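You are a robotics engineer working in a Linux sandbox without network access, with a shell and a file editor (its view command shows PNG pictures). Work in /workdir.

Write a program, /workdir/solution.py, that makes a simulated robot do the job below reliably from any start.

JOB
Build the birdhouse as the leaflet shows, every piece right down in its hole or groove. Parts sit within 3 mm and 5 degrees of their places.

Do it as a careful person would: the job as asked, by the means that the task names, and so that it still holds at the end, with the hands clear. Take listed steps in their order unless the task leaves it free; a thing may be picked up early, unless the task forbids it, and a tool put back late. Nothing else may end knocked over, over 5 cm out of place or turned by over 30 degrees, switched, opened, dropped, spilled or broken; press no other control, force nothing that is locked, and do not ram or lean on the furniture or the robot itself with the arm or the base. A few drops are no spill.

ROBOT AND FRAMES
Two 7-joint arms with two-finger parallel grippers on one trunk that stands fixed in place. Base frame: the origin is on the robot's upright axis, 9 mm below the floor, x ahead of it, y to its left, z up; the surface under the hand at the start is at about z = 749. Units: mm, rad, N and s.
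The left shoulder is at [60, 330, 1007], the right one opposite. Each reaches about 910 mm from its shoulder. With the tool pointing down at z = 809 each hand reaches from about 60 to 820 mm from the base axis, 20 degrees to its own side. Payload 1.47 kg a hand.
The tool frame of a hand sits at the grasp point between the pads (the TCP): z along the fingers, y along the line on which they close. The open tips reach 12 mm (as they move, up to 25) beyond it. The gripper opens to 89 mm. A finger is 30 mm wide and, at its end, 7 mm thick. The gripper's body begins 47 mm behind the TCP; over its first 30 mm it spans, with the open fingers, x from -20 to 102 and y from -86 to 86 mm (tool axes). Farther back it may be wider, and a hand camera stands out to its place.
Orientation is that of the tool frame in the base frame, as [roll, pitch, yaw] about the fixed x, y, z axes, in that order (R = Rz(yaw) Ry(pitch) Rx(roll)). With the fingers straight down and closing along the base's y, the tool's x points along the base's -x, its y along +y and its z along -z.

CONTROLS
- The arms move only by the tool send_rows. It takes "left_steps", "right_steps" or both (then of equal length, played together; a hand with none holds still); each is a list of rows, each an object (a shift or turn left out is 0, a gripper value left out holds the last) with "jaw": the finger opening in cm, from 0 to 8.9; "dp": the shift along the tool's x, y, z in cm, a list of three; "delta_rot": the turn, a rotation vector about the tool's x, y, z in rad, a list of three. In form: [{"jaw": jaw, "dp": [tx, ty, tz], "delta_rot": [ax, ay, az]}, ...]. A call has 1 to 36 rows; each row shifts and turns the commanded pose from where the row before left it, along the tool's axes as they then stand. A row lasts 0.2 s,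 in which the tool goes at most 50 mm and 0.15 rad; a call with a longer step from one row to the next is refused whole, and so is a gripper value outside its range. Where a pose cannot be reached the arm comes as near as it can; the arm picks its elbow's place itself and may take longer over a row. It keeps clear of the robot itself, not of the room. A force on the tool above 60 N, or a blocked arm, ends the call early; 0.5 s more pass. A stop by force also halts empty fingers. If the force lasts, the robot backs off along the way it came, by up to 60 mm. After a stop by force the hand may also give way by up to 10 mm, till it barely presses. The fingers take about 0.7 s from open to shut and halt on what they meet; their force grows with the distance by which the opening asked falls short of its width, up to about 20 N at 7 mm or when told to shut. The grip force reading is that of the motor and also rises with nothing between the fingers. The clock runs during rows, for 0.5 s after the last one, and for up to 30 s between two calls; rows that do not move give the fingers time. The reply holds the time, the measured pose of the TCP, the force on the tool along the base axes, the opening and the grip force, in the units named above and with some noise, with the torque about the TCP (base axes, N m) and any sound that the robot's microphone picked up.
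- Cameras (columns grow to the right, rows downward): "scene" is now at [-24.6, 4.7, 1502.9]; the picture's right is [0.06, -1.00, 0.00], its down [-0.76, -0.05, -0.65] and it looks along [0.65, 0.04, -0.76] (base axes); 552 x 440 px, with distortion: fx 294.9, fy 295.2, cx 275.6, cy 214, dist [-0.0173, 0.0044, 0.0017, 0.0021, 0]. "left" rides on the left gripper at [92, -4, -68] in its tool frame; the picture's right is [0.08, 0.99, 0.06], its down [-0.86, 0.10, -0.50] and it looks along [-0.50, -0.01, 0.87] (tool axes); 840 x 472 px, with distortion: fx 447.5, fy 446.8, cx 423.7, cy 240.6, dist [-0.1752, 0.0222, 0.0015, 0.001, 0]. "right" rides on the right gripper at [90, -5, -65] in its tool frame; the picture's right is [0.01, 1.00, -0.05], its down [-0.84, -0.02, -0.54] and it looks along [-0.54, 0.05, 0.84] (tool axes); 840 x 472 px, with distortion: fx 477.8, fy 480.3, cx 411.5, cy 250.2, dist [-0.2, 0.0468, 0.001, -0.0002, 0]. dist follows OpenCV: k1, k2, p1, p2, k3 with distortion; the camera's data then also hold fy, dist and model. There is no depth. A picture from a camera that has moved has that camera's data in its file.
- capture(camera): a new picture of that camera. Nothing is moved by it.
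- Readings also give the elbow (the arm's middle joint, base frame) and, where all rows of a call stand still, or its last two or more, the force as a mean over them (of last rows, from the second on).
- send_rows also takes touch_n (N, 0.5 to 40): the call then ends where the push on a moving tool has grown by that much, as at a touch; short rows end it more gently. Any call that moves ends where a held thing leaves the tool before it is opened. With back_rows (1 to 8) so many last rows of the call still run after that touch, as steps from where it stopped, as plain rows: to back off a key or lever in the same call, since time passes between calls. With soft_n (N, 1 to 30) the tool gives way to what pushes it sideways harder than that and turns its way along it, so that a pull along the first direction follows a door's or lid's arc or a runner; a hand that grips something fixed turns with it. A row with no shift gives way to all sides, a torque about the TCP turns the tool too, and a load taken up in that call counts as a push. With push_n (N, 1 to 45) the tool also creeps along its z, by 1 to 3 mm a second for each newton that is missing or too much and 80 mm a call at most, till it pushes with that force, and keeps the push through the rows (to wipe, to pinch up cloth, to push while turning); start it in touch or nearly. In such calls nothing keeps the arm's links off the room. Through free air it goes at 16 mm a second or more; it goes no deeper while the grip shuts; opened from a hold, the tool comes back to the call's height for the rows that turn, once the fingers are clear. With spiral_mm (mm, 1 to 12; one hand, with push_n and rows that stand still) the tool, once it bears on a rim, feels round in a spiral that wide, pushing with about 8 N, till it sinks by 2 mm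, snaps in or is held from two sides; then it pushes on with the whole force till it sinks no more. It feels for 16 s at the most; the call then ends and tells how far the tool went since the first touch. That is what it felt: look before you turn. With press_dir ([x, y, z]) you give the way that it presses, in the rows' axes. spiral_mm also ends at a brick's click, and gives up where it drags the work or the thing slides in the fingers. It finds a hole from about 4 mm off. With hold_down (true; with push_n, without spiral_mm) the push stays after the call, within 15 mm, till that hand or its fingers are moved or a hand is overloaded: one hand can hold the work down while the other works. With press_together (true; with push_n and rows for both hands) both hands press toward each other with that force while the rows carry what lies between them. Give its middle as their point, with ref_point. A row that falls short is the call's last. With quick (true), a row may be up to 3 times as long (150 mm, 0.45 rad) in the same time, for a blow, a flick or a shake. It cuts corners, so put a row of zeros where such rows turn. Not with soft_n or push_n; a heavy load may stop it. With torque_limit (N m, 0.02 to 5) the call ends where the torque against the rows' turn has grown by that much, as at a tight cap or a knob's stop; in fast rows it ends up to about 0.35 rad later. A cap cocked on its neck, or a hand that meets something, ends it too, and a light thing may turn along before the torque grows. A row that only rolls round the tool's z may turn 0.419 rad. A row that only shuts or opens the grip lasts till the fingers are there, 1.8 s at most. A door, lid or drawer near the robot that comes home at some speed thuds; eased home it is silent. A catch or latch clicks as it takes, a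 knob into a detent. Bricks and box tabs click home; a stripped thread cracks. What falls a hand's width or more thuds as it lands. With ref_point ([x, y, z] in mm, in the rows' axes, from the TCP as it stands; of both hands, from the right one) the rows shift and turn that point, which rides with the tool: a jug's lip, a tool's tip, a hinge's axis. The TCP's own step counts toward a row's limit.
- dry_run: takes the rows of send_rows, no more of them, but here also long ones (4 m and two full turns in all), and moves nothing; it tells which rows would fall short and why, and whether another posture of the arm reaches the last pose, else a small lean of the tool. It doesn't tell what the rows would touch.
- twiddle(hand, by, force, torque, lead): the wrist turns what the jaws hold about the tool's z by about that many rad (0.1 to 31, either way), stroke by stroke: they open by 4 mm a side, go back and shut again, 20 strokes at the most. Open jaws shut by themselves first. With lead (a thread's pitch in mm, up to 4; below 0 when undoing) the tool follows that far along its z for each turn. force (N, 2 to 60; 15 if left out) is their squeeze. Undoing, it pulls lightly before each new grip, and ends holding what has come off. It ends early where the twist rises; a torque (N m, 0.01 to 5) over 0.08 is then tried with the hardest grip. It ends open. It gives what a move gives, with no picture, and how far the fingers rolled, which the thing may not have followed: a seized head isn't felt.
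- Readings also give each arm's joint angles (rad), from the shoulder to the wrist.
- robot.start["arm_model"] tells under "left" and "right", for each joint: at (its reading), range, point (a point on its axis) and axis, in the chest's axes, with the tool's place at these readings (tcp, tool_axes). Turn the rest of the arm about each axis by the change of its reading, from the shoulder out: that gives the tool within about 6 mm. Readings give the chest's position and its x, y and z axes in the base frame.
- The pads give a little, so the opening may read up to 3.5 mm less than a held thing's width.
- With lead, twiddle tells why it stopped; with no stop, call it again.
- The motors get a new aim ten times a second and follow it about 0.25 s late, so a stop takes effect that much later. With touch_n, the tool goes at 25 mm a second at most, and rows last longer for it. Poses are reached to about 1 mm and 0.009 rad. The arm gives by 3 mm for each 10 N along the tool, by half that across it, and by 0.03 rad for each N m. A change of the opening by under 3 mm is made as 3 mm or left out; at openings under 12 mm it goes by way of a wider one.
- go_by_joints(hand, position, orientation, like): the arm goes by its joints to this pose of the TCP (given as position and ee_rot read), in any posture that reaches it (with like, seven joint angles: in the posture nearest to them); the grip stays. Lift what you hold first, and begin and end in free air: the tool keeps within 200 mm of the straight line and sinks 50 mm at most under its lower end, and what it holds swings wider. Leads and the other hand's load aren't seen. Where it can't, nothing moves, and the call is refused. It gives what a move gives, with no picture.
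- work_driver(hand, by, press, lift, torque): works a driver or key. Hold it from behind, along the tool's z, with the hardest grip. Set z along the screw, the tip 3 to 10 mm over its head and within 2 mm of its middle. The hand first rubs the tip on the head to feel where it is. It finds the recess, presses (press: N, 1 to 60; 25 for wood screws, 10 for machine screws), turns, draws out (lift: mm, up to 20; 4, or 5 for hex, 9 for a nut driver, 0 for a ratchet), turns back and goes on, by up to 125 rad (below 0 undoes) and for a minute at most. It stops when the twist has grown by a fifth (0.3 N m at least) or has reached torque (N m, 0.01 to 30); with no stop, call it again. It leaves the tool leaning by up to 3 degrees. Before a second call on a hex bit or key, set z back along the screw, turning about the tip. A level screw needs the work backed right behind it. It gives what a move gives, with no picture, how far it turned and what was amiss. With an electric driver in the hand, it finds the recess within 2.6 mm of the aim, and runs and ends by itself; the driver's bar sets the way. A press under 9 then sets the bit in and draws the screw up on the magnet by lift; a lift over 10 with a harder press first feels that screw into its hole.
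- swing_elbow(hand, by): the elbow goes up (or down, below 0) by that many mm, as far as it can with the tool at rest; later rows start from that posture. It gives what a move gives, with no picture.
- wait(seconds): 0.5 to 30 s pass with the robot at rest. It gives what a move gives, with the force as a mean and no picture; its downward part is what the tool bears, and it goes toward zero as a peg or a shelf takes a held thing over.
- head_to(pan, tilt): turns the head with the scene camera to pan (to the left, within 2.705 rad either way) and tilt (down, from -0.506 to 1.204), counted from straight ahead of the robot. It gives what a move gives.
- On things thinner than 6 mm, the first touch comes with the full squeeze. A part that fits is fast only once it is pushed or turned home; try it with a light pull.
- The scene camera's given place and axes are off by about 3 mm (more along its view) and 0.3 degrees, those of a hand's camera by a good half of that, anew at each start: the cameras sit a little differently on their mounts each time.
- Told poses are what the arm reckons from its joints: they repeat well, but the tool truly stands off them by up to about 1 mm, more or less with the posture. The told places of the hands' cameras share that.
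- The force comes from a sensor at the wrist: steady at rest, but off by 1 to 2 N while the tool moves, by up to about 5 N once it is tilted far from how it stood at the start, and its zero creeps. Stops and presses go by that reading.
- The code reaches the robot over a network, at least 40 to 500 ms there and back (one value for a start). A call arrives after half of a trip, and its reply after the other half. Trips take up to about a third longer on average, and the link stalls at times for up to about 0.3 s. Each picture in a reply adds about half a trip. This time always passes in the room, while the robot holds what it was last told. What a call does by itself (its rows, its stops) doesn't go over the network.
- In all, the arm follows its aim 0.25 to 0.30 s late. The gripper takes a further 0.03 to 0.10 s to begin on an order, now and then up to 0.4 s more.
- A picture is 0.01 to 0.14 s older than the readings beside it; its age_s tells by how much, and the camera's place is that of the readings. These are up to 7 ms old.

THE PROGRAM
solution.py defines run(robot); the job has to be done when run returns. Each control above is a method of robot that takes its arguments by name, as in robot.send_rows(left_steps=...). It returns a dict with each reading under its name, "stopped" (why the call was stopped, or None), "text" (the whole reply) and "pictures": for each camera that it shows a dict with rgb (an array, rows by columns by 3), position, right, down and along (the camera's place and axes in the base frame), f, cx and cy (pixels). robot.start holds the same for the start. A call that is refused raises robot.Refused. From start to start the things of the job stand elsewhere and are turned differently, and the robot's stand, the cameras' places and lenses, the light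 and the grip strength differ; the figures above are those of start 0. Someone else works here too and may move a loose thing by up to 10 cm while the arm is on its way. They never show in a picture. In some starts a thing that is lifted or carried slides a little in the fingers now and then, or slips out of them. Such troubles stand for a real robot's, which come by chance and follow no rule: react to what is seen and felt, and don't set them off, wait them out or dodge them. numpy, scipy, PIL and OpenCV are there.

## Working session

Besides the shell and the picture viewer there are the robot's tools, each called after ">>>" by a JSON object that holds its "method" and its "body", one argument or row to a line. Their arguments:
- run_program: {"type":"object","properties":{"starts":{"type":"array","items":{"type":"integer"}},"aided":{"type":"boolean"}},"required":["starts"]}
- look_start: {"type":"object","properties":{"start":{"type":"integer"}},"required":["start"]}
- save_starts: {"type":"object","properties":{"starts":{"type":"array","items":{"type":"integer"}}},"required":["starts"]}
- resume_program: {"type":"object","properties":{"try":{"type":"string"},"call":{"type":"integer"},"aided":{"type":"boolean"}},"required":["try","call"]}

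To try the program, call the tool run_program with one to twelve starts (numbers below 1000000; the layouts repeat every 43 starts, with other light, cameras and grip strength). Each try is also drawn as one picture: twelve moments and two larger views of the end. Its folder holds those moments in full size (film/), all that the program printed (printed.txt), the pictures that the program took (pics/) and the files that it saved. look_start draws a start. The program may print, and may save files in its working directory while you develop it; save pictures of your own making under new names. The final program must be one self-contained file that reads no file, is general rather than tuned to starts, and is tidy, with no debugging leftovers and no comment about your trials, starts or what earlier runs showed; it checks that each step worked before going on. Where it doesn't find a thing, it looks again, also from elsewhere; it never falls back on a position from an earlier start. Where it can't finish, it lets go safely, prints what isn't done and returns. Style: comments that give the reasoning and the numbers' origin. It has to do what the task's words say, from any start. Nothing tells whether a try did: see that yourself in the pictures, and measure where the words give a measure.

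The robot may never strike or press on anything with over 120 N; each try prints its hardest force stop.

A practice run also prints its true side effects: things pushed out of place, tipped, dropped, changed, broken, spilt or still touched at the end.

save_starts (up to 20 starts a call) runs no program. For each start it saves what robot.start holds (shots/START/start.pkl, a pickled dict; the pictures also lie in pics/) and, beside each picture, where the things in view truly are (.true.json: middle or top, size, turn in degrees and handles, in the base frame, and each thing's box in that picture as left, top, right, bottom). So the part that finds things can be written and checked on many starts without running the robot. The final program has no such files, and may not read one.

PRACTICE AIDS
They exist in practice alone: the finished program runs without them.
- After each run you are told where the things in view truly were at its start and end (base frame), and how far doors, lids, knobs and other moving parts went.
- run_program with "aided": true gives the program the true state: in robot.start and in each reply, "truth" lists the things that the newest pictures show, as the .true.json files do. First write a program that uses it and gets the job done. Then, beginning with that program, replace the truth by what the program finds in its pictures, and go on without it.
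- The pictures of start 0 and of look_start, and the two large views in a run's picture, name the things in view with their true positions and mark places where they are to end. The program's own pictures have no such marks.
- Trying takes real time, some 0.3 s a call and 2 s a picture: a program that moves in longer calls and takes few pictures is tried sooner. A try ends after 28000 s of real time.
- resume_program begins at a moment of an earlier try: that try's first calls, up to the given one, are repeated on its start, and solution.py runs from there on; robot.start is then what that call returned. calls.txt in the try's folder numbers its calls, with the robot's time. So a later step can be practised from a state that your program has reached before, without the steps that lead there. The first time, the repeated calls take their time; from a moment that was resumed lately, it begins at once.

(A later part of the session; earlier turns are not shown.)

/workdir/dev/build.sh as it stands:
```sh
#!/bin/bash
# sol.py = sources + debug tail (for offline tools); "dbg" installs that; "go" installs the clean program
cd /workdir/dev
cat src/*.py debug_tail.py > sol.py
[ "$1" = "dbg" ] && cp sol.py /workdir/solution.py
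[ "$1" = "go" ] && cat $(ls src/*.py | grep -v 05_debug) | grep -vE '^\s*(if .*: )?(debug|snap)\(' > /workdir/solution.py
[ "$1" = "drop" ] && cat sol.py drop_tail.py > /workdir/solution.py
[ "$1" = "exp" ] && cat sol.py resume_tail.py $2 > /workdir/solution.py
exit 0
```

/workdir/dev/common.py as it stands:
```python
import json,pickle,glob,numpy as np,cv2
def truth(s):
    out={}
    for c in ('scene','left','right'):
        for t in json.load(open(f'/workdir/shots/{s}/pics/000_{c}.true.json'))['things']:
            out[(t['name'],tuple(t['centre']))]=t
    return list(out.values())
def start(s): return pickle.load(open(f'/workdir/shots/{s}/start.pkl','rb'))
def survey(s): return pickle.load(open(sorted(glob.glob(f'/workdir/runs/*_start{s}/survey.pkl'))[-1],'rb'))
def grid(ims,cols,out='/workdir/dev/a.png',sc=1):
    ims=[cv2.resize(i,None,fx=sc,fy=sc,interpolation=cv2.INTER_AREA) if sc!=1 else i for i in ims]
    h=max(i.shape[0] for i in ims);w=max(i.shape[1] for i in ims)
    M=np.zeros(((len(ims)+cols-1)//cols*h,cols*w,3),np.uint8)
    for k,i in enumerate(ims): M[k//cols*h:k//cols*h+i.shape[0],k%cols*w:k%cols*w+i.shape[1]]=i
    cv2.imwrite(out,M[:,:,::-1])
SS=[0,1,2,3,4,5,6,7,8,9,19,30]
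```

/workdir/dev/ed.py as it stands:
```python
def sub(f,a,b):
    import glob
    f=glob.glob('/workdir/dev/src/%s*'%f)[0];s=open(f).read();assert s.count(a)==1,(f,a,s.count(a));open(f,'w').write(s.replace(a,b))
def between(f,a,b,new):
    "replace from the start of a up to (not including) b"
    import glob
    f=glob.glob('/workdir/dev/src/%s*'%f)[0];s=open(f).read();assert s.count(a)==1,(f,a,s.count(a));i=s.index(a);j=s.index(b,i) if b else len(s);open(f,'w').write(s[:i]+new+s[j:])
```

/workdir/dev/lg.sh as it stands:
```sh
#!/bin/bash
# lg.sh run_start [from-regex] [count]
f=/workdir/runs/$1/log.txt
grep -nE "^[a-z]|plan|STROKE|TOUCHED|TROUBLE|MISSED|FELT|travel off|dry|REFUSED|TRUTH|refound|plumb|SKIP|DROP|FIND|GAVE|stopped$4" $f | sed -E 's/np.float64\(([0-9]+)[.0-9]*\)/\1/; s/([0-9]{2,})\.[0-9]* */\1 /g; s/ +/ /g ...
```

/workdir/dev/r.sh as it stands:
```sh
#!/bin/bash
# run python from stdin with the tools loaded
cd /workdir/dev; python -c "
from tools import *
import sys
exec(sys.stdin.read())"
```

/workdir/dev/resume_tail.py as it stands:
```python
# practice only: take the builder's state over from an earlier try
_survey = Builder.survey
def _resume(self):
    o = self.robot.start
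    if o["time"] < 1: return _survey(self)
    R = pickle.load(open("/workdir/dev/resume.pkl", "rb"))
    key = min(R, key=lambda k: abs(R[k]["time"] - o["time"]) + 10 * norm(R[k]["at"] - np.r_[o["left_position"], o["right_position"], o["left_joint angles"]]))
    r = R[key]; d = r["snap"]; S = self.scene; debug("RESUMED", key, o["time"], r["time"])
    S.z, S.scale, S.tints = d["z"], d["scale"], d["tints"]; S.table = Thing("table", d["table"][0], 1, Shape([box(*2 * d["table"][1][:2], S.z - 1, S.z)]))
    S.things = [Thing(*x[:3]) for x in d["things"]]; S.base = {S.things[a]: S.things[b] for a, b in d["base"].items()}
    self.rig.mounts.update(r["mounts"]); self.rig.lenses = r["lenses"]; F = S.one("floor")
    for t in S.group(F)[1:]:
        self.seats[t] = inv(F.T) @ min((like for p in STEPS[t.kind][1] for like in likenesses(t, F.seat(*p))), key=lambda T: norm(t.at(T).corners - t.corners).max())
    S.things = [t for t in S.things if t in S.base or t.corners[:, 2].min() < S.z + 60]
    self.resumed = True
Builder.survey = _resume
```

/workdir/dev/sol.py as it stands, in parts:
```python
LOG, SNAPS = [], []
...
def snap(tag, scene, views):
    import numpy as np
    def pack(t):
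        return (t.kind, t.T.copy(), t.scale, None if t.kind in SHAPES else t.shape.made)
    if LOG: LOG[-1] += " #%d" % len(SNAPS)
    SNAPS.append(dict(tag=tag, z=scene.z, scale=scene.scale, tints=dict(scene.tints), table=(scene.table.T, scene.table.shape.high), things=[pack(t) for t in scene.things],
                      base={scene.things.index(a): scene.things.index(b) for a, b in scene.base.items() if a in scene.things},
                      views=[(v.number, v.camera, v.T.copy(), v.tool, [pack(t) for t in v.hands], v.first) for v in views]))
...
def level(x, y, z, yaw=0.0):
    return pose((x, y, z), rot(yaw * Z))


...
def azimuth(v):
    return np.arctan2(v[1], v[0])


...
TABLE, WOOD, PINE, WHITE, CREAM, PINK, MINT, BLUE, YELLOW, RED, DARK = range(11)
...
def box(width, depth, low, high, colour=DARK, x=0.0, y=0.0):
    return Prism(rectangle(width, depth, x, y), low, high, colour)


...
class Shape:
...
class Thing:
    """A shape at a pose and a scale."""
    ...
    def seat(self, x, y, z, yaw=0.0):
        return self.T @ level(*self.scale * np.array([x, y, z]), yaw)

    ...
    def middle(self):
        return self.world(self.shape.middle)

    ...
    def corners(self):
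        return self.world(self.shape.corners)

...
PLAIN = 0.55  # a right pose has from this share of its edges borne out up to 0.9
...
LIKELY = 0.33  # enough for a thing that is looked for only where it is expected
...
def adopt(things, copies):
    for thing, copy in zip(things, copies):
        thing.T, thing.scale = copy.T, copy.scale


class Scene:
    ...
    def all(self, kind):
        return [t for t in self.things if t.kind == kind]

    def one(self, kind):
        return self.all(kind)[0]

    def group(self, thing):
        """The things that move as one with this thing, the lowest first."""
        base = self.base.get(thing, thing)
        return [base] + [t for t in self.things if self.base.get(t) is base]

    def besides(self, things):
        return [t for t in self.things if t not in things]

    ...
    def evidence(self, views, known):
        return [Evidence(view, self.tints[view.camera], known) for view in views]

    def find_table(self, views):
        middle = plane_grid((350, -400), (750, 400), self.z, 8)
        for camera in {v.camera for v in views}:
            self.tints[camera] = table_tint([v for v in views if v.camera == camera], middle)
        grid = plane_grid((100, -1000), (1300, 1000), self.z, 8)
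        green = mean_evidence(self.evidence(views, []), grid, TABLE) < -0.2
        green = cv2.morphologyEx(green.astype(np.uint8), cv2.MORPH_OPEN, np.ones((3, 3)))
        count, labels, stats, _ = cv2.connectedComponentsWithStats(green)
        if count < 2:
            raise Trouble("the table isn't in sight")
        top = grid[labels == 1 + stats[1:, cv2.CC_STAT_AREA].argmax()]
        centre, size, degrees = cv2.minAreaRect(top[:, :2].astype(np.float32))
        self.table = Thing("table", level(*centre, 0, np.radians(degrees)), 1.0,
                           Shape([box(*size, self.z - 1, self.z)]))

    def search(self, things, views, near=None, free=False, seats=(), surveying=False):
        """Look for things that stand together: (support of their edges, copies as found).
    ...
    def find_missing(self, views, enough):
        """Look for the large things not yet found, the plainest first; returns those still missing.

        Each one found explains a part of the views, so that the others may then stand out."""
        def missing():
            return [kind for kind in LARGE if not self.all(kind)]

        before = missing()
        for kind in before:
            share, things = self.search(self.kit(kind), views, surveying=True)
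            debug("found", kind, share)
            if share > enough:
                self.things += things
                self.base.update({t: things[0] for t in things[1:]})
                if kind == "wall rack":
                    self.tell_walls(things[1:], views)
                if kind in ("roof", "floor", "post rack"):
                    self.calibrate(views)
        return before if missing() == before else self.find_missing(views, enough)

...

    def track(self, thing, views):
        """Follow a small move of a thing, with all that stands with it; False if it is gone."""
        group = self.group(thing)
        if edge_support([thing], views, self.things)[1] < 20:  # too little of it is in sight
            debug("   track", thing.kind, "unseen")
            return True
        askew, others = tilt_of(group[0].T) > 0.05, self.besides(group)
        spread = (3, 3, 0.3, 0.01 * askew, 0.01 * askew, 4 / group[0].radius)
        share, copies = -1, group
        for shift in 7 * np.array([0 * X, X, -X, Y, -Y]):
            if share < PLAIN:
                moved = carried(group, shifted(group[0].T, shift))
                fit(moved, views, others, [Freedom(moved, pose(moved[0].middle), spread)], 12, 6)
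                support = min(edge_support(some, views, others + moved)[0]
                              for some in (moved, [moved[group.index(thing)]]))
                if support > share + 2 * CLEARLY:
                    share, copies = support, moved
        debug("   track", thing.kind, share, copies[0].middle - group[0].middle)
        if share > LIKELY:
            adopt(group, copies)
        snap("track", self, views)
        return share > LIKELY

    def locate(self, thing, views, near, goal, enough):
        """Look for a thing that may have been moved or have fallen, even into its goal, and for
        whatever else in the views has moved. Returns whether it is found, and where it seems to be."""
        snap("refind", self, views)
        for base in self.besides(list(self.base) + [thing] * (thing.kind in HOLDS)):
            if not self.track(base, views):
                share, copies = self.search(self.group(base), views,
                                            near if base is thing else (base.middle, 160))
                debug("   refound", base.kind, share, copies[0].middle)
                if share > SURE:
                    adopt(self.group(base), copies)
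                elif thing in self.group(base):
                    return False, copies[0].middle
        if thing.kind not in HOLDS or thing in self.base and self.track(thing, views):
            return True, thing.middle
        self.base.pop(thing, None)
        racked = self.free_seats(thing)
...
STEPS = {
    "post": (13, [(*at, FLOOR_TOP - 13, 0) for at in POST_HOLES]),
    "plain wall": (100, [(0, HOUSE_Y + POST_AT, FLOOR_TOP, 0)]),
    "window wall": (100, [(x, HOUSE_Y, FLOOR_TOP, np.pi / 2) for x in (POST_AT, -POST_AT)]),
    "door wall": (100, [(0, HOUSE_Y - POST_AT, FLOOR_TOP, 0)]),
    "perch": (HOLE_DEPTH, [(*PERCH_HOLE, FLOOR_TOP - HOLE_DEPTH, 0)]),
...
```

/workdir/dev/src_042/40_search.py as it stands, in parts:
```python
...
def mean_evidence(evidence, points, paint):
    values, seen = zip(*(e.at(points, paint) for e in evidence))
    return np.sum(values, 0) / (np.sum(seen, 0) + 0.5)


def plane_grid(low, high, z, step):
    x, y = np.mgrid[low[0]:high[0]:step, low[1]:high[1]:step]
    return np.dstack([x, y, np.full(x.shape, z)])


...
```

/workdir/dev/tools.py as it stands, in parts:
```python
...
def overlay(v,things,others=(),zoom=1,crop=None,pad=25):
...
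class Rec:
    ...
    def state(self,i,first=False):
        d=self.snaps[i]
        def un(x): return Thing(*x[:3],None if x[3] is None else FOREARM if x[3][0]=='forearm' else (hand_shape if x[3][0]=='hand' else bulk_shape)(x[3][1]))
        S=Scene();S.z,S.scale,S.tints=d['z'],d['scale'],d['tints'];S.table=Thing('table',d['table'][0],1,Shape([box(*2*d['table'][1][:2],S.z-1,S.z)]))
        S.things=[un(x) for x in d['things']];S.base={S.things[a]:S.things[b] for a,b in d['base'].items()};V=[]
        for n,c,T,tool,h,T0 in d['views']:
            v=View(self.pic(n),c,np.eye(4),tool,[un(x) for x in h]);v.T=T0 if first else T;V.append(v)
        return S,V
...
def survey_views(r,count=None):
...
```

```bash
cd /workdir/dev; ./r.sh <<'EOF'
import glob
for f in sorted(glob.glob('/workdir/runs/0[34][0-9]_start*/rec.pkl')):
    run,s=f.split('/')[3].split('_start')
    if run<'037': continue
    try:
        r=Rec(int(s),run); d=r.snaps[0]
    except Exception as e: print(run,s,e); continue
    T,h=d['table']
    t=Thing('table',T,1,Shape([box(*2*h[:2],0,1)]))
    c=t.corners[:4,:2]
    print(run,s,'size',(2*h[:2]).round(),'yaw',round(np.degrees(azimuth(T[:3,0]))),'mid',T[:2,3].round(),'x',c[:,0].min().round(),c[:,0].max().round(),'y',c[:,1].min().round(),c[:,1].max().round())
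    del r
EOF
```

```text
037 129 size [ 702. 1306.] yaw 3 mid [726.   2.] x 340.0 1113.0 y -670.0 673.0
037 130 size [ 704. 1301.] yaw 2 mid [646.  -5.] x 271.0 1021.0 y -668.0 658.0
037 131 size [ 687. 1283.] yaw 10 mid [633.  49.] x 184.0 1081.0 y -642.0 739.0
037 132 size [1319.  718.] yaw 79 mid [ 742. -184.] x 267.0 1216.0 y -898.0 531.0
037 133 size [1282.  686.] yaw 80 mid [ 726. -175.] x 276.0 1176.0 y -866.0 516.0
037 134 size [ 707. 1316.] yaw 8 mid [705.  89.] x 261.0 1149.0 y -613.0 791.0
037 136 size [ 693. 1283.] yaw 1 mid [583. -57.] x 230.0 936.0 y -702.0 588.0
037 138 size [ 689. 1300.] yaw 2 mid [706. -29.] x 339.0 1073.0 y -691.0 633.0
038 138 size [ 689. 1301.] yaw 2 mid [706. -29.] x 339.0 1073.0 y -691.0 633.0
038 139 size [ 703. 1298.] yaw 5 mid [700.  -9.] x 294.0 1107.0 y -686.0 668.0
038 141 size [ 694. 1295.] yaw 4 mid [575.  90.] x 185.0 965.0 y -579.0 760.0
038 145 size [ 686. 1276.] yaw 4 mid [558. 146.] x 169.0 947.0 y -515.0 808.0
038 150 size [1309.  715.] yaw 84 mid [673. -28.] x 246.0 1100.0 y -717.0 661.0
038 157 size [1299.  689.] yaw 87 mid [679. -48.] x 299.0 1059.0 y -715.0 620.0
039 151 size [1295.  704.] yaw 82 mid [613. -12.] x 177.0 1049.0 y -701.0 677.0
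039 152 size [1295.  700.] yaw 81 mid [680. -58.] x 235.0 1125.0 y -751.0 636.0
039 153 size [1299.  703.] yaw 89 mid [715.  76.] x 349.0 1081.0 y -581.0 733.0
039 154 size [ 697. 1300.] yaw 6 mid [634. 134.] x 216.0 1052.0 y -550.0 819.0
039 155 size [1310.  698.] yaw 81 mid [625. -63.] x 179.0 1070.0 y -763.0 638.0
039 156 size [1277.  685.] yaw 88 mid [716. -19.] x 353.0 1080.0 y -668.0 631.0
040 152 list index out of range
041 156 size [1277.  685.] yaw 88 mid [716. -19.] x 353.0 1080.0 y -668.0 631.0
042 158 size [ 698. 1299.] yaw 2 mid [716. -48.] x 349.0 1082.0 y -706.0 611.0
042 160 size [675. 932.] yaw 10 mid [599.  29.] x 184.0 1013.0 y -489.0 547.0
042 164 size [1291.  691.] yaw 80 mid [679. -51.] x 223.0 1136.0 y -748.0 646.0
042 165 size [1301.  699.] yaw 84 mid [598.  48.] x 180.0 1016.0 y -637.0 732.0
042 166 size [ 703. 1298.] yaw 10 mid [650.  58.] x 187.0 1113.0 y -644.0 759.0
042 167 size [1300.  695.] yaw 82 mid [635. -34.] x 203.0 1067.0 y -725.0 657.0
043 155 size [1311.  698.] yaw 81 mid [624. -62.] x 177.0 1071.0 y -764.0 639.0
043 156 size [1278.  686.] yaw 88 mid [718. -19.] x 354.0 1082.0 y -669.0 631.0
043 166 size [ 703. 1297.] yaw 10 mid [650.  57.] x 188.0 1112.0 y -644.0 759.0
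043 167 size [1021.  690.] yaw 82 mid [654. 104.] x 239.0 1068.0 y -450.0 659.0
```

```bash
cd /workdir/dev; cat src/40_search.py | head -120; ./r.sh <<'EOF'
ims=[]
for s,run in ((160,'042'),(167,'043'),(167,'042'),(166,'043')):
    r=Rec(s,run);V=survey_views(r,9);S=Scene();S.find_table(V)
    g=plane_grid((100,-1000),(1300,1000),S.z,8)
    e=mean_evidence(S.evidence(V,[]),g,TABLE)
    im=np.dstack([np.clip(128+127*e,0,255)]*3).astype(np.uint8);im[e<-0.2,1]=160
    ims.append(cv2.resize(im,None,fx=2.5,fy=2.5,interpolation=0));print(e.min(),e.max())
    if s==160: keep=V[-1].rgb
    if run=='043' and s==167: k2=V[-1].rgb
grid(ims+[np.clip(keep,0,255).astype(np.uint8),np.clip(k2,0,255).astype(np.uint8)],2)
EOF
grep -n "def grid" -A8 common.py
```

```text
# ----------------------------------------------------------------------------------------------
# Searching by colour, for poses near enough that the edges can take over
# ----------------------------------------------------------------------------------------------

# Taken against that of the table top in the same camera, a tint hardly depends on light and colour
# cast. For each paint, from TABLE to DARK, as sampled on the kit: the mean (3), the deviations (3)
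# and the correlations (3).
PAINTS = np.array([
    (0.00, 0.00, -0.01, 0.018, 0.037, 0.19, 0.17, -0.32, -0.67),
    (0.50, 0.36, 1.06, 0.090, 0.134, 0.22, 0.13, -0.02, -0.05),
    (0.33, 0.26, 1.57, 0.059, 0.103, 0.31, 0.01, -0.04, -0.53),
    (0.18, 0.01, 1.59, 0.044, 0.075, 0.29, 0.36, -0.51, -0.55),
    (0.19, 0.09, 1.65, 0.051, 0.077, 0.25, 0.18, -0.43, -0.46),
    (0.54, -0.13, 1.28, 0.070, 0.100, 0.23, -0.34, -0.35, -0.44),
    (-0.02, 0.05, 1.46, 0.046, 0.058, 0.22, 0.27, -0.44, -0.43),
    (-0.02, -0.30, 1.13, 0.053, 0.100, 0.28, 0.46, 0.06, -0.25),
    (0.25, 0.54, 1.75, 0.070, 0.162, 0.25, 0.65, -0.51, -0.35),
    (0.61, 0.18, 0.91, 0.116, 0.152, 0.33, -0.14, -0.30, -0.21),
    (0.58, 0.30, 0.27, 0.180, 0.220, 0.65, 0.33, -0.70, -0.20)])
CAST_SHARE = (0.8, 0.5, 0.7)  # so much of a change in the table's tint shows on the other paints
GREEN, GREEN_SPREAD = np.array([-0.09, 0.34, 4.85]), np.array([0.06, 0.07, 0.3])


def table_tint(views, points):
    """The commonest tint about the table's green, at points that mostly lie on the table."""
    pixels = [v.project(points)[0] for v in views]
    seen = tints(np.vstack([v.sample(p)[v.shows(p)] for v, p in zip(views, pixels)]))
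    tint = GREEN
    for width in np.linspace(2, 0.5, 12):
        weight = np.exp(-0.5 * norm((seen - tint) / GREEN_SPREAD / width) ** 2) + 1e-12
        tint = weight @ seen / weight.sum()
    return tint


def misfit(off, paint):
    """How ill a paint fits tints so far off its mean: -2 log of a Student's t with 6 degrees."""
    deviations, (a, b, c) = PAINTS[paint, 3:6], PAINTS[paint, 6:]
    spread = np.outer(deviations, deviations) * [[1, a, b], [a, 1, c], [b, c, 1]]
    squares = (off @ np.linalg.inv(spread) * off).sum(-1)
    return 9 * np.log1p(squares / 6) + np.log(np.linalg.det(spread))


def paint_misfits(seen, table):
    """The misfit of each paint, along a new last axis."""
    means = [table] + list(PAINTS[1:, :3] + table * CAST_SHARE)
    misfits = np.stack([misfit(seen - mean, paint) for paint, mean in enumerate(means)], -1)
    # Where even the green is nearly at its limit of 255, any pale paint may have burnt out.
    burnt = (seen[..., 2:] > np.log(240)) & (PAINTS[:, 2] > 1.2)
    return np.where(burnt, misfits.min(-1, keepdims=True) - 6, misfits)


class Evidence:
    """What a view shows that the known things don't explain, for each paint: 1 where a pixel has
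    that paint, 0 where it has some other new one, and -1 where it looks as expected."""

    def __init__(self, view, table, known):
        self.view = view
        v, u = np.mgrid[:view.size[1]:2, :view.size[0]:2]
        seen = tints(view.sample(np.dstack([u, v])))
        misfits = paint_misfits(seen, table)
        rays = np.dstack([(np.dstack([u, v]) - view.centre) / view.f, np.ones(u.shape)])
        self.rays = rays = (unit(rays) @ view.T[:3, :3].T).astype(np.float32)
        self.range = np.where(view.valid[::2, ::2], 2000.0, 0.0)  # to the first known surface
        surfaces = np.full(u.shape, -1)  # numbered by thing and paint
        for i, thing in enumerate(list(known) + view.hands):
            to = thing.middle - view.eye
            near = to @ to - np.maximum(rays @ to, 0) ** 2 < thing.radius ** 2
            entries = 2000 * thing.shape.entries(
                thing.local(view.eye), thing.local(view.eye + 2000 * rays[near]), 0.7)
            own = i * len(PAINTS) + np.array([p.colour for p in thing.shape.prisms])
            nearer = entries.min(1) < self.range[near]
            surfaces[near] = np.where(nearer, own[entries.argmin(1)], surfaces[near])
            self.range[near] = np.minimum(entries.min(1), self.range[near])
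        expected = misfits[..., TABLE].copy()
        for surface in np.unique(surfaces[surfaces >= 0]):
            # A known surface may also look as most of it does in this view.
            on, paint = surfaces == surface, surface % len(PAINTS)
            as_seen = misfit(seen[on] - np.median(seen[on], 0), paint)
            expected[on] = np.minimum(misfits[on, paint], as_seen)
        better = (expected[..., None] - misfits).astype(np.float32) / 3
        most = better.max(2, keepdims=True)
        self.maps = (np.clip(np.minimum(better, 1.5 + 0.6 * (better - most)), -1, 1)
                     + np.clip(2 * most - 1, -1, 1)).astype(np.float16) / 2

    def keep_to(self, table):
        """Disregard what is seen against the room, which may have any colour."""
        eye, far = self.view.eye, self.range == 2000
        entries = table.shape.entries(table.local(eye), table.local(eye + 2000 * self.rays[far]))
        self.range[far] = np.where(entries[:, 0] < 1, 2000, 0)

    def at(self, points, paints):
        """The evidence at these points, and whether they could be seen."""
        pixels = np.round(self.view.project(points)[0] / 2)
        u, v = np.moveaxis(np.clip(pixels, 0, (self.view.size - 1) // 2).astype(int), -1, 0)
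        seen = ((u == pixels[..., 0]) & (v == pixels[..., 1])
                & (norm(points - self.view.eye) < self.range[v, u] + 5))
        return seen * self.maps[v, u, paints].astype(float), seen


def mean_evidence(evidence, points, paint):
    values, seen = zip(*(e.at(points, paint) for e in evidence))
    return np.sum(values, 0) / (np.sum(seen, 0) + 0.5)


def plane_grid(low, high, z, step):
    x, y = np.mgrid[low[0]:high[0]:step, low[1]:high[1]:step]
    return np.dstack([x, y, np.full(x.shape, z)])


class Template:
    """Samples of the surface of things that stand together, in the frame of the first.

    With a halo, samples of the table round its foot count against a pose where they are covered."""

    def __init__(self, things, halo, ground):
        rows, first = [], things[0]
        if halo:
            ring = Shape([box(*2.15 * first.shape.high[:2], 0, 1000)])
            points, normals, _, _ = ring.surface_samples(80)
            area = 100 * first.shape.surface_samples(400)[3] / len(points)
-0.47368421052631576 0.4444444444444444
-0.47368421052631576 0.45454545454545453
-0.47368421052631576 0.45454545454545453
-0.47368421052631576 0.42857142857142855
10:def grid(ims,cols,out='/workdir/dev/a.png',sc=1):
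11-    ims=[cv2.resize(i,None,fx=sc,fy=sc,interpolation=cv2.INTER_AREA) if sc!=1 else i for i in ims]
12-    h=max(i.shape[0] for i in ims);w=max(i.shape[1] for i in ims)
13-    M=np.zeros(((len(ims)+cols-1)//cols*h,cols*w,3),np.uint8)
14-    for k,i in enumerate(ims): M[k//cols*h:k//cols*h+i.shape[0],k%cols*w:k%cols*w+i.shape[1]]=i
15-    cv2.imwrite(out,M[:,:,::-1])
16-SS=[0,1,2,3,4,5,6,7,8,9,19,30]
```

View /workdir/dev/a.png

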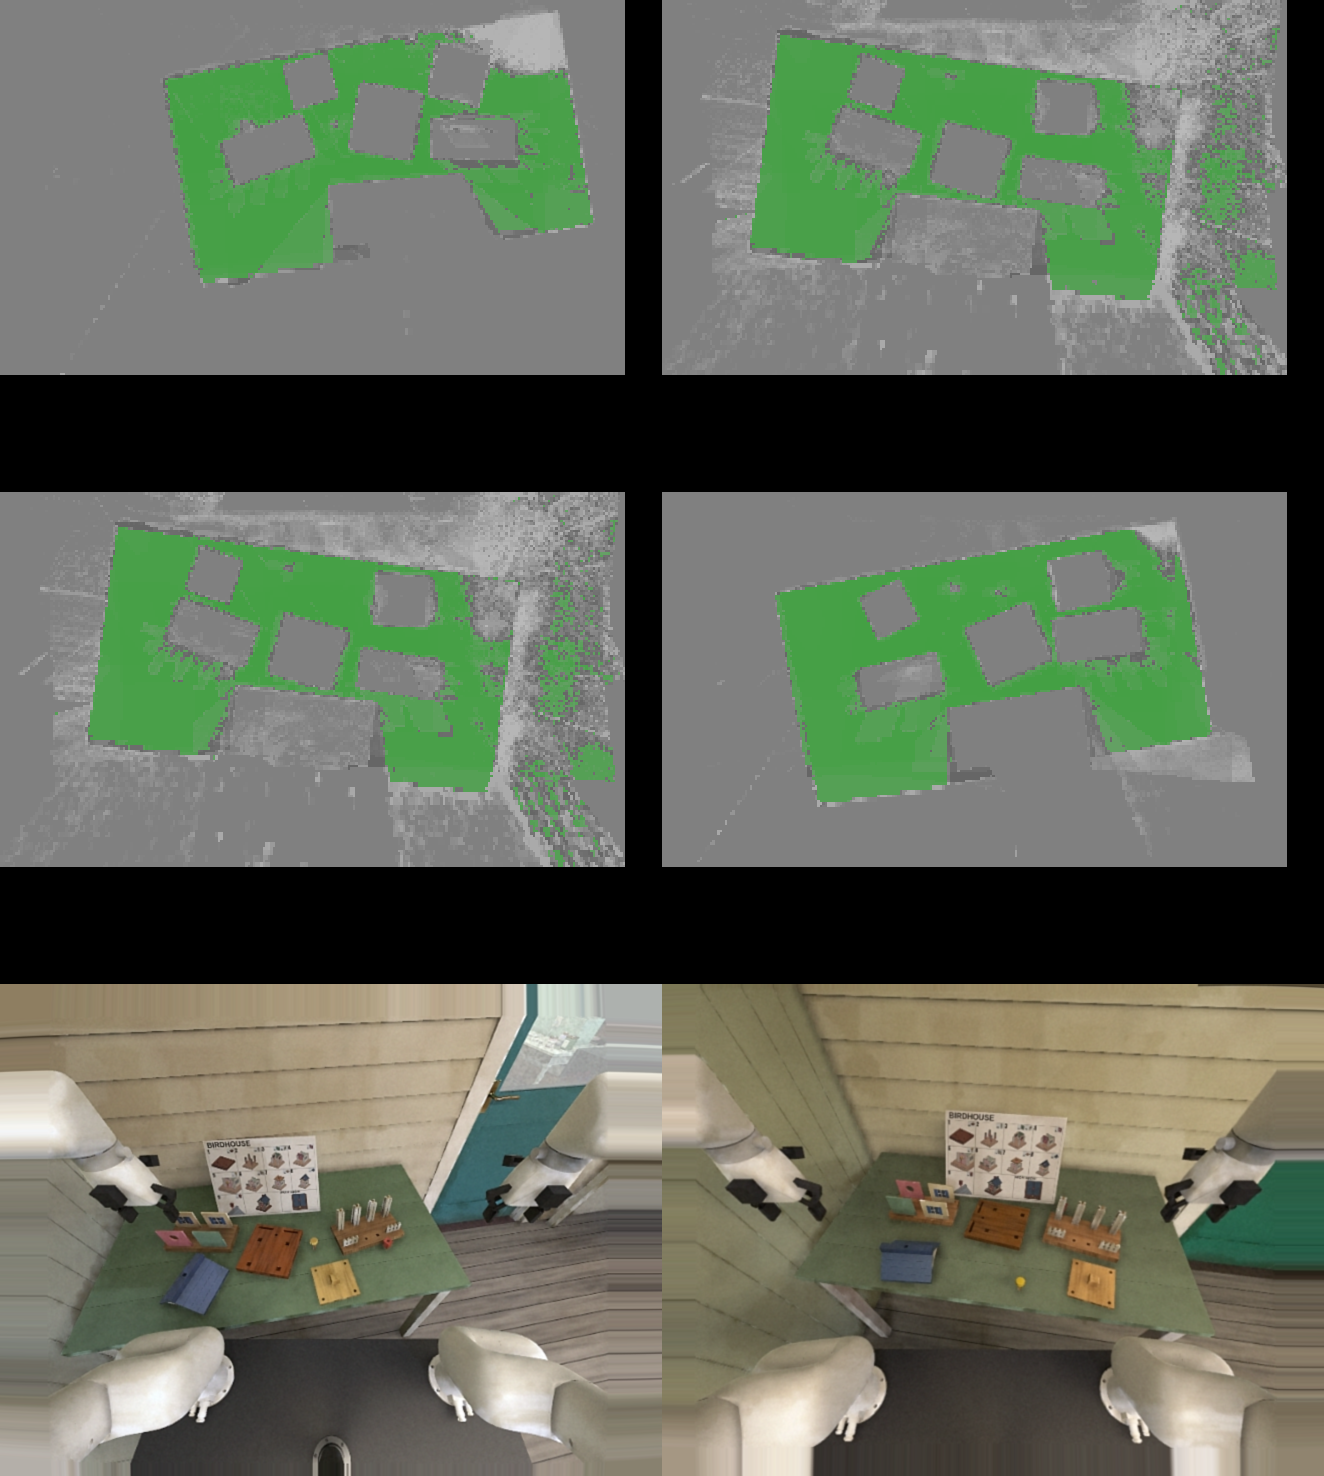

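```bash
cd /workdir/dev; python - <<'EOF'
from ed import *
sub('50','''        top = grid[labels == 1 + stats[1:, cv2.CC_STAT_AREA].argmax()]
''','''        areas = np.r_[0, stats[1:, cv2.CC_STAT_AREA]]
        top = grid[areas[labels] > areas.max() / 8]  # a row of things may cut the top in two
''')
sub('50','def track(self, thing, views):','def track(self, thing, views, enough=LIKELY):')
sub('50','''        if share > LIKELY:
            adopt(group, copies)
        snap("track", self, views)
        return share > LIKELY
''','''        if share > enough:
            adopt(group, copies)
        snap("track", self, views)
        return share > enough
''')
sub('50','''            if not self.track(base, views):
                share, copies = self.search(self.group(base), views,
                                            near if base is thing else (base.middle, 160))
''','''            if not self.track(base, views, PLAIN if thing in self.group(base) else LIKELY):
                around = near if base is thing else (base.middle, 160)
                share, copies = self.search(self.group(base), views, around, seats=[base.T])
''')
EOF
./build.sh; ./r.sh <<'EOF'
import glob
for f in sorted(glob.glob('/workdir/runs/0[234][0-9]_start*/rec.pkl')):
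    run,s=f.split('/')[3].split('_start')
    if run<'025': continue
    try:
        r=Rec(int(s),run)
        if not r.log[0].startswith('found'): continue
        V=survey_views(r,9);S=Scene();S.find_table(V)
    except Exception as e: print(run,s,repr(e)); continue
    print(run,s,sorted((2*S.table.shape.high[:2]).round().astype(int).tolist()),end='; ')
EOF
./lg.sh 043_start156 '^[0-9]+:door' 30
```

```text
037 133 [686, 1282]; 037 134 [707, 1316]; 037 138 [689, 1300]; 038 141 [694, 1295]; 039 151 [704, 1295]; 039 155 [698, 1310]; 039 156 [685, 1277]; 042 160 [681, 1287]; 042 164 [691, 1291]; 042 165 [699, 1301]; 042 166 [703, 1298]; 042 167 [695, 1300]; 043 166 [703, 1297]; 043 167 [695, 1299]; 145:door wall (0, -29)
146: plan 2.49 ('left', 5, 0.3) to floor [604 -91 757 ] play 14 t 534 
150: DROP door wall 1 18
151: TROUBLE the door wall slipped out of the fingers
152: FIND door wall [763 246 932 ]
160: refound leaflet 0.34 [909 40 837 ]
163: refound door wall 0.105 [768 248 790 ] 0.0 free 0.318 [782 224 802 ] 1.29 #69
172: refound leaflet 0.489 [910 26 854 ]
175: refound door wall 0.124 [768 247 791 ] 0.0 free 0.163 [768 245 794 ] 0.052 #78 #79
184: refound door wall 0.302 [785 233 786 ] 0.15 free 0.45 [775 217 809 ] 0.16 #88
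194: refound door wall 0.124 [768 247 790 ] 0.0 free 0.152 [769 245 793 ] 0.062 #97
195:GAVE UP the door wall isn't to be seen
```

```bash
cd /workdir/dev; ./r.sh <<'EOF'
import glob
for f in sorted(glob.glob('/workdir/runs/0[1234][0-9]_start*/rec.pkl')):
    run,s=f.split('/')[3].split('_start')
    try:
        r=Rec(int(s),run)
        if not any(l.startswith('found') for l in r.log[:12]): continue
        V=survey_views(r,9);S=Scene();S.find_table(V)
    except Exception as e: print(run,s,repr(e)); continue
    print(s,*sorted((2*S.table.shape.high[:2]).round().astype(int).tolist()),end='; ')
r=Rec(156,'043');S,V=r.state(97)
c=Thing('door wall',level(777,219,755,np.radians(-76)),S.scale)
grid([overlay(v,S.besides(S.all('door wall')),zoom=330,crop=[c],pad=60) for v in V[:4]],4)
EOF
```

```text
0 705 1307; 1 707 1301; 2 693 1290; 5 691 1302; 0 704 1307; 1 709 1301; 2 691 1290; 3 695 1306; 5 687 1299; 9 680 1294; 0 702 1308; 1 708 1300; 2 692 1289; 3 696 1305; 5 688 1300; 9 685 1293; 17 683 1276; 19 690 1267; 30 698 1303; 32 687 1278; 33 696 1290; 34 696 1290; 37 699 1293; 4 687 1278; 6 687 1298; 8 672 1272; 10 692 1300; 11 707 1292; 13 696 1295; 14 698 1293; 15 690 1288; 16 684 1270; 17 681 1276; 18 686 1270; 20 687 1282; 30 696 1301; 32 689 1277; 21 709 1302; 22 699 1297; 23 698 1288; 24 683 1295; 25 705 1300; 26 696 1303; 27 689 1278; 28 693 1293; 129 702 1306; 130 704 1301; 131 687 1283; 132 718 1319; 133 686 1282; 134 707 1316; 136 693 1283; 138 689 1300; 138 689 1301; 139 703 1298; 141 694 1295; 145 686 1276; 150 715 1309; 157 689 1299; 151 704 1295; 152 700 1295; 153 703 1299; 154 697 1300; 155 698 1310; 156 685 1277; 158 698 1299; 160 681 1287; 164 691 1291; 165 699 1301; 166 703 1298; 167 695 1300; 155 698 1311; 156 686 1278; 166 703 1297; 167 695 1299; 
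```

View /workdir/dev/a.png

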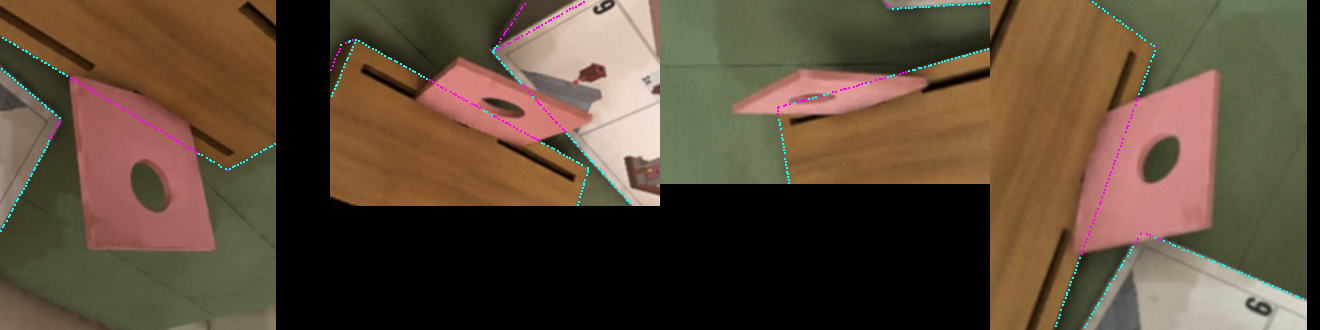

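```bash
cd /workdir/dev; tail -n +120 src/40_search.py; cat t20.py; sed -n '/^def fit/,$p' src/30_views.py
```

```text
            area = 100 * first.shape.surface_samples(400)[3] / len(points)
            rows.append((first.scale * points * (1, 1, 0), unit(normals + 0.3 * Z),
                         np.full(len(points), first.shape.paint), np.full(len(points), -area)))
        for thing in things:
            count = 400 if thing is first else 60
            points, normals, paints, area = thing.shape.surface_samples(count)
            T = inv(first.T) @ thing.T
            rows.append((apply(T, thing.scale * points), normals @ T[:3, :3].T, paints,
                         np.full(len(points), area)))
        self.points, self.normals, self.paints, self.areas = map(np.concatenate, zip(*rows))
        self.middle, self.radius = first.scale * first.shape.middle, first.radius
        self.corners, self.ground = first.scale * first.shape.corners - self.middle, ground

    def raised(self, R, p):
        """The middles, raised where the thing would else reach into the table."""
        sunk = self.ground - p[:, 2] - (R[:, 2] @ self.corners.T).min(1)
        return p + np.outer(np.maximum(sunk, 0), Z)

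    def scores(self, R, p, evidence):
        """The mean evidence on the surface in sight, at each orientation and middle."""
        points = (self.points - self.middle) @ np.swapaxes(R, 1, 2) + p[:, None]
        normals = self.normals @ np.swapaxes(R, 1, 2)
        total, amount = 0, 0.2 * self.areas.sum()  # a glimpse proves less than a full view
        for e in evidence:
            facing = self.areas * np.maximum((normals * unit(e.view.eye - points)).sum(2), 0)
            values, seen = e.at(points, self.paints)
            total, amount = total + (facing * values).sum(1), amount + np.abs(facing * seen).sum(1)
        return total / amount

    def climb(self, R, p, evidence, free):
        """Better a pose by random steps that shrink: (score, pose). Unless free, it stays level."""
        random = np.random.default_rng(0)
        spread = np.r_[0.15 * self.radius * np.array([1, 1, free]), 0.3 * np.array([free, free, 1])]
        for size in np.geomspace(1, 0.1, 16 if free else 9):
            steps = size * spread * random.normal(size=(24, 6))
            steps[0] = 0
            turned = Rotation.from_rotvec(steps[:, 3:]).as_matrix() @ R
            moved = self.raised(turned, p + steps[:, :3])
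            scores = self.scores(turned, moved, evidence)
            R, p = turned[scores.argmax()], moved[scores.argmax()]
        return scores.max(), pose(p - R @ self.middle, R)


def likely_spots(evidence, grid, allowed, paint, size, count):
    """The count points of the grid round which the paint is densest, size apart."""
    step = norm(grid[1, 0] - grid[0, 0])
    density = np.maximum(mean_evidence(evidence, grid, paint), 0) * allowed
    density = cv2.GaussianBlur(density.astype(np.float32), (0, 0), 0.35 * size / step)
    spots = []
    while len(spots) < count and density.max() > 0.02:
        spots.append(grid.reshape(-1, 3)[density.argmax()])
        density[norm(grid - spots[-1]) < size] = 0
    return spots


def rough_poses(first, template, rests, spots, evidence, free, tries):
    """Distinct poses of a thing, from so many tries at each spot. The better come first, but
    those near a better one are put back, lest one false spot crowd the others out."""
    turned = [level(0, 0, 0, yaw) @ rest for rest in rests for yaw in yaws(first, rest)]
    R = np.array(turned)[:, :3, :3]
    climbed = []
    for spot in spots:
        p = template.raised(R, spot[None] * (1, 1, free))
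        climbed += [template.climb(R[i], p[i], evidence, free)
                    for i in np.argsort(-template.scores(R, p, evidence))[:tries]]
    climbed.sort(key=lambda result: -result[0])
    ranked = []
    for score, T in climbed:
        thing = first.at(T)
        near = [t for _, t in ranked if norm(t.middle - thing.middle) < thing.radius]
        if score > 0.5 * climbed[0][0] and all(apart(t, T) > 0.3 * t.radius for t in near):
            ranked.append((score * 0.85 ** len(near), thing))
    return [thing.T for _, thing in sorted(ranked, key=lambda result: -result[0])]


def yaws(thing, rest):
    """Turns about the upright, 30 degrees apart, in which a resting thing looks different."""
    turns = thing.shape.turns if abs(rest[2, 2]) > 0.99 else 1
    return np.arange(0, 2 * np.pi / turns - 0.01, np.pi / 6)


def likenesses(thing, T):
    """The poses in which the thing looks as it does at T."""
    turns = thing.shape.turns
    return [T @ level(0, 0, 0, 2 * np.pi * k / turns) for k in range(turns)]


def apart(thing, T):
    """How far the thing's farthest corner is from its place at the pose T or at one like it."""
    return min(norm(thing.at(like).corners - thing.corners).max() for like in likenesses(thing, T))


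# the finder on recorded falls: t20.py half [cases]
from tools import *
import sys
cases=pickle.load(open('falls016.pkl','rb'))+[('024',21,8,None)]
ids=[int(a) for a in sys.argv[2:]] or range(len(cases));half=int(sys.argv[1]);r=None
for i in list(ids)[half::2] if half<2 else ids:
    run,s,sn,ix=cases[i]
    if not r or not r.dir.endswith(f'{run}_start{s}'): r=None;r=Rec(s,run)
    n=[k for k,l in enumerate(r.log) if '#%d'%sn in l.split()][0]
    n0=max(k for k in range(n) if 'FIND' in r.log[k]);k=[k for k in range(n0,n+1) if '#' in r.log[k]][0];s0=int(r.log[k].split('#')[1])
    S,V=r.state(s0)
    p=S.things[ix] if ix is not None else min(S.all('window wall'),key=lambda t:t.middle[2])
    S.things=[t for t in S.things if t is p or t in S.base or t.corners[:,2].min()<S.z+60]
    tr=[t for name,kk,o,ll in r.calls if n0<ll<=n and name=='capture' for t in o.get('truth',[]) if KIND.get(t['name'])==p.kind]
    tr=[t for t in tr if all(norm(o.middle-t['centre'])>12 for o in S.all(p.kind) if o is not p)]
    t0=time.time();sol.LOG.clear();ok,spot=S.locate(p,V,(p.middle,220),S.one('floor').seat(*STEPS[p.kind][1][0]),.5);sol.SNAPS.clear()
    t=min(tr,key=lambda t:norm(np.array(t['centre'])-spot)) if tr else None
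    l=[x for x in sol.LOG if 'free' in x][-1].split()
    e=t and round(norm(np.array(t['centre'])-spot));tl=round(np.degrees(tilt_of(p.T)))
    if ok and t and e<4 and abs(tl-t['tilt'])<5: print(i,'ok',l[l.index('free')+1],end='; ',flush=True)
    else: print('\n',i,s,p.kind,ok,'err',e,'tilt',tl,t and t['tilt'],l[l.index('free')+1],round(time.time()-t0),flush=True)
def fit(things, views, others, freedoms, reach, guesses=16):
    """Move things and views, within their freedoms, till the edges agree (reach in pixels)."""
    others = list(things) + [o for o in others if o not in things]
    rounds = [(reach, 7, guesses)] * (reach > 5) + [(5, 4, 1), (3, 3, 1)]
    for reach, spacing, guesses in rounds:
        edges = measure_edges(things, views, others, reach, spacing)
        if not edges:
            return
        step = solve_edges(edges, freedoms, reach, guesses)
        for freedom in freedoms:
            freedom.move(step[:len(freedom.used)])
            step = step[len(freedom.used):]
```

```bash
cd /workdir/dev; sed -n 152,195p /workdir/runs/043_start156/log.txt | grep -E "FIND|refound|#[0-9]+ #" | cut -c1-150; cat > t24.py <<'EOF'
from tools import *
import sys
r=Rec(156,'043')
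for sn in map(int,sys.argv[1:]):
    S,V=r.state(sn);p=S.one('door wall');p.T=r.state(61)[0].one('door wall').T
    tp=S.try_pose
    def spy(things,*a):
        T0=things[0].T.copy();m0=things[0].middle;s=tp(things,*a)
        if things[0].kind=='door wall' and a[2]: print('   ',m0.round(),T0[:3,1].round(1),T0[:3,2].round(1),'->',round(s,2),things[0].middle.round(),things[0].T[:3,1].round(1),things[0].T[:3,2].round(1))
        return s
    if len(sys.argv)==2: S.try_pose=spy
    sol.LOG.clear();t0=time.time();print(len(V),S.locate(p,V,(p.middle,220),S.one('floor').seat(*STEPS[p.kind][1][0]),.5),[x for x in sol.LOG if 'free' in x][-1],p.T[:3,2],round(time.time()-t0))
EOF
python t24.py 97
```

```text
   FIND door wall [763.71 246.87 932.94]
   refound leaflet 0.34 [909.89  40.76 837.65]
   refound door wall 0.105 [768.79 248.33 790.67] 0.0 free 0.318 [782.24 224.93 802.33] 1.29 #69
   refound leaflet 0.489 [910.94  26.63 854.32]
   refound door wall 0.124 [768.35 247.36 791.64] 0.0 free 0.163 [768.87 245.54 794.53] 0.052 #78 #79
   refound door wall 0.302 [785.19 233.   786.24] 0.15 free 0.45 [775.42 217.57 809.45] 0.16 #88
   refound door wall 0.124 [768.08 247.91 790.61] 0.0 free 0.152 [769.36 245.89 793.19] 0.062 #97
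    [790. 131. 792.] [-1.  -0.2  0. ] [0. 0. 1.] -> 0.17 [788. 125. 792.] [-1.  -0.2  0. ] [0. 0. 1.]
    [709. 114. 792.] [-1.  -0.2  0. ] [0. 0. 1.] -> 0.16 [709. 114. 788.] [-1.  -0.2  0.1] [0.  0.1 1. ]
    [766. 247. 792.] [-1.  -0.2  0. ] [0. 0. 1.] -> 0.15 [769. 246. 793.] [-1.  -0.3  0. ] [0.  0.1 1. ]
    [684. 230. 792.] [-1.  -0.2  0. ] [0. 0. 1.] -> 0.16 [683. 236. 792.] [-1.  -0.2  0. ] [ 0.1 -0.2  1. ]
    [605. -91. 803.] [0. 1. 0.] [0. 0. 1.] -> 0.28 [603. -96. 803.] [0.1 1.  0. ] [-0. -0.  1.]
    [765. 247. 791.] [-1.  -0.2  0. ] [0. 0. 1.] -> 0.19 [772. 247. 795.] [-1.  -0.3 -0.1] [-0.1  0.2  1. ]
    [768. 247. 790.] [-1. -0.  0.] [0. 0. 1.] -> 0.14 [767. 250. 793.] [-1.  -0.   0.1] [ 0.1 -0.2  1. ]
    [778. 219. 802.] [-1.  -0.2  0.1] [-0.   0.3  0.9] -> 0.73 [777. 218. 803.] [-1.  -0.2  0.1] [0.  0.3 1. ]
    [778. 220. 801.] [-1.  -0.2  0.1] [-0.2  0.9 -0.3] -> 0.47 [776. 220. 803.] [-1.  -0.2  0.1] [-0.2  0.9 -0.3]
    [777. 222. 802.] [ 1.   0.2 -0.1] [ 0.2 -0.9  0.4] -> 0.46 [776. 220. 802.] [ 1.   0.2 -0.1] [ 0.2 -0.9  0.3]
    [778. 220. 802.] [ 1.   0.2 -0. ] [ 0.  -0.3 -0.9] -> 0.61 [776. 218. 803.] [ 1.   0.2 -0.1] [-0.  -0.3 -1. ]
    [782. 224. 794.] [-1.  -0.2 -0.1] [-0.1  0.2  1. ] -> 0.73 [777. 218. 803.] [-1.  -0.2  0.1] [0.  0.3 1. ]
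    [774. 218. 810.] [1.  0.2 0. ] [ 0.2 -1.   0.1] -> 0.43 [774. 217. 806.] [ 1.   0.1 -0.1] [ 0.2 -0.9  0.3]
    [779. 225. 802.] [-1.  -0.2 -0. ] [-0.2  1.  -0. ] -> 0.47 [776. 220. 803.] [-1.  -0.2  0.1] [-0.2  0.9 -0.3]
    [776. 221. 801.] [ 1.   0.1 -0. ] [ 0.1 -0.7 -0.8] -> 0.61 [776. 218. 803.] [ 1.   0.2 -0.1] [-0.  -0.3 -1. ]
    [781. 218. 802.] [-1.   0.  -0.2] [ 0.2  0.4 -0.9] -> 0.17 [778. 213. 795.] [-1.   0.  -0.2] [ 0.2  0.3 -0.9]
    [768. 206. 752.] [-0.2 -0.1  1. ] [-0.6 -0.7 -0.2] -> 0.14 [766. 204. 751.] [-0.2 -0.1  1. ] [-0.6 -0.8 -0.2]
    [785. 226. 799.] [-1.   0.1  0.2] [-0.2 -0.7 -0.7] -> 0.22 [780. 222. 799.] [-1.  -0.1  0.1] [-0.1 -0.5 -0.8]
    [776. 204. 753.] [-0.1 -0.1  1. ] [-0.4 -0.9 -0.1] -> 0.11 [774. 197. 755.] [-0.  0.  1.] [-0.4 -0.9  0. ]
    [777. 219. 802.] [-1.  -0.2  0. ] [-0.   0.3  0.9] -> 0.73 [777. 218. 803.] [-1.  -0.2  0.1] [0.  0.3 1. ]
    [778. 222. 801.] [ 1.   0.2 -0.1] [ 0.2 -0.9  0.3] -> 0.47 [776. 220. 803.] [ 1.   0.2 -0.1] [ 0.2 -0.9  0.3]
    [778. 220. 801.] [ 1.   0.2 -0.1] [-0.2  0.9 -0.3] -> 0.46 [776. 220. 803.] [ 1.   0.2 -0.1] [-0.2  0.9 -0.3]
    [778. 219. 800.] [ 1.   0.2 -0. ] [ 0.  -0.3 -1. ] -> 0.61 [776. 218. 803.] [ 1.   0.2 -0.1] [-0.  -0.3 -1. ]
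    [772. 247. 795.] [-1.  -0.3 -0.1] [-0.2  0.9 -0.3] -> 0.21 [775. 256. 792.] [-1.  -0.2 -0.1] [-0.2  0.9 -0.3]
    [772. 247. 795.] [-1.  -0.3 -0.1] [ 0.1 -0.2 -1. ] -> 0.21 [772. 249. 793.] [-1.  -0.2  0. ] [ 0.  -0.3 -1. ]
    [772. 247. 795.] [-1.  -0.3 -0.1] [ 0.2 -0.9  0.3] -> 0.2 [774. 256. 792.] [-1.  -0.2 -0. ] [ 0.2 -0.9  0.3]
5 (np.False_, array([768.12, 247.33, 790.09]))    refound door wall 0.124 [768.12 247.33 790.09] 0.0 free 0.186 [771.57 246.73 794.54] 0.26 #8 [0. 0. 1.] 13
```

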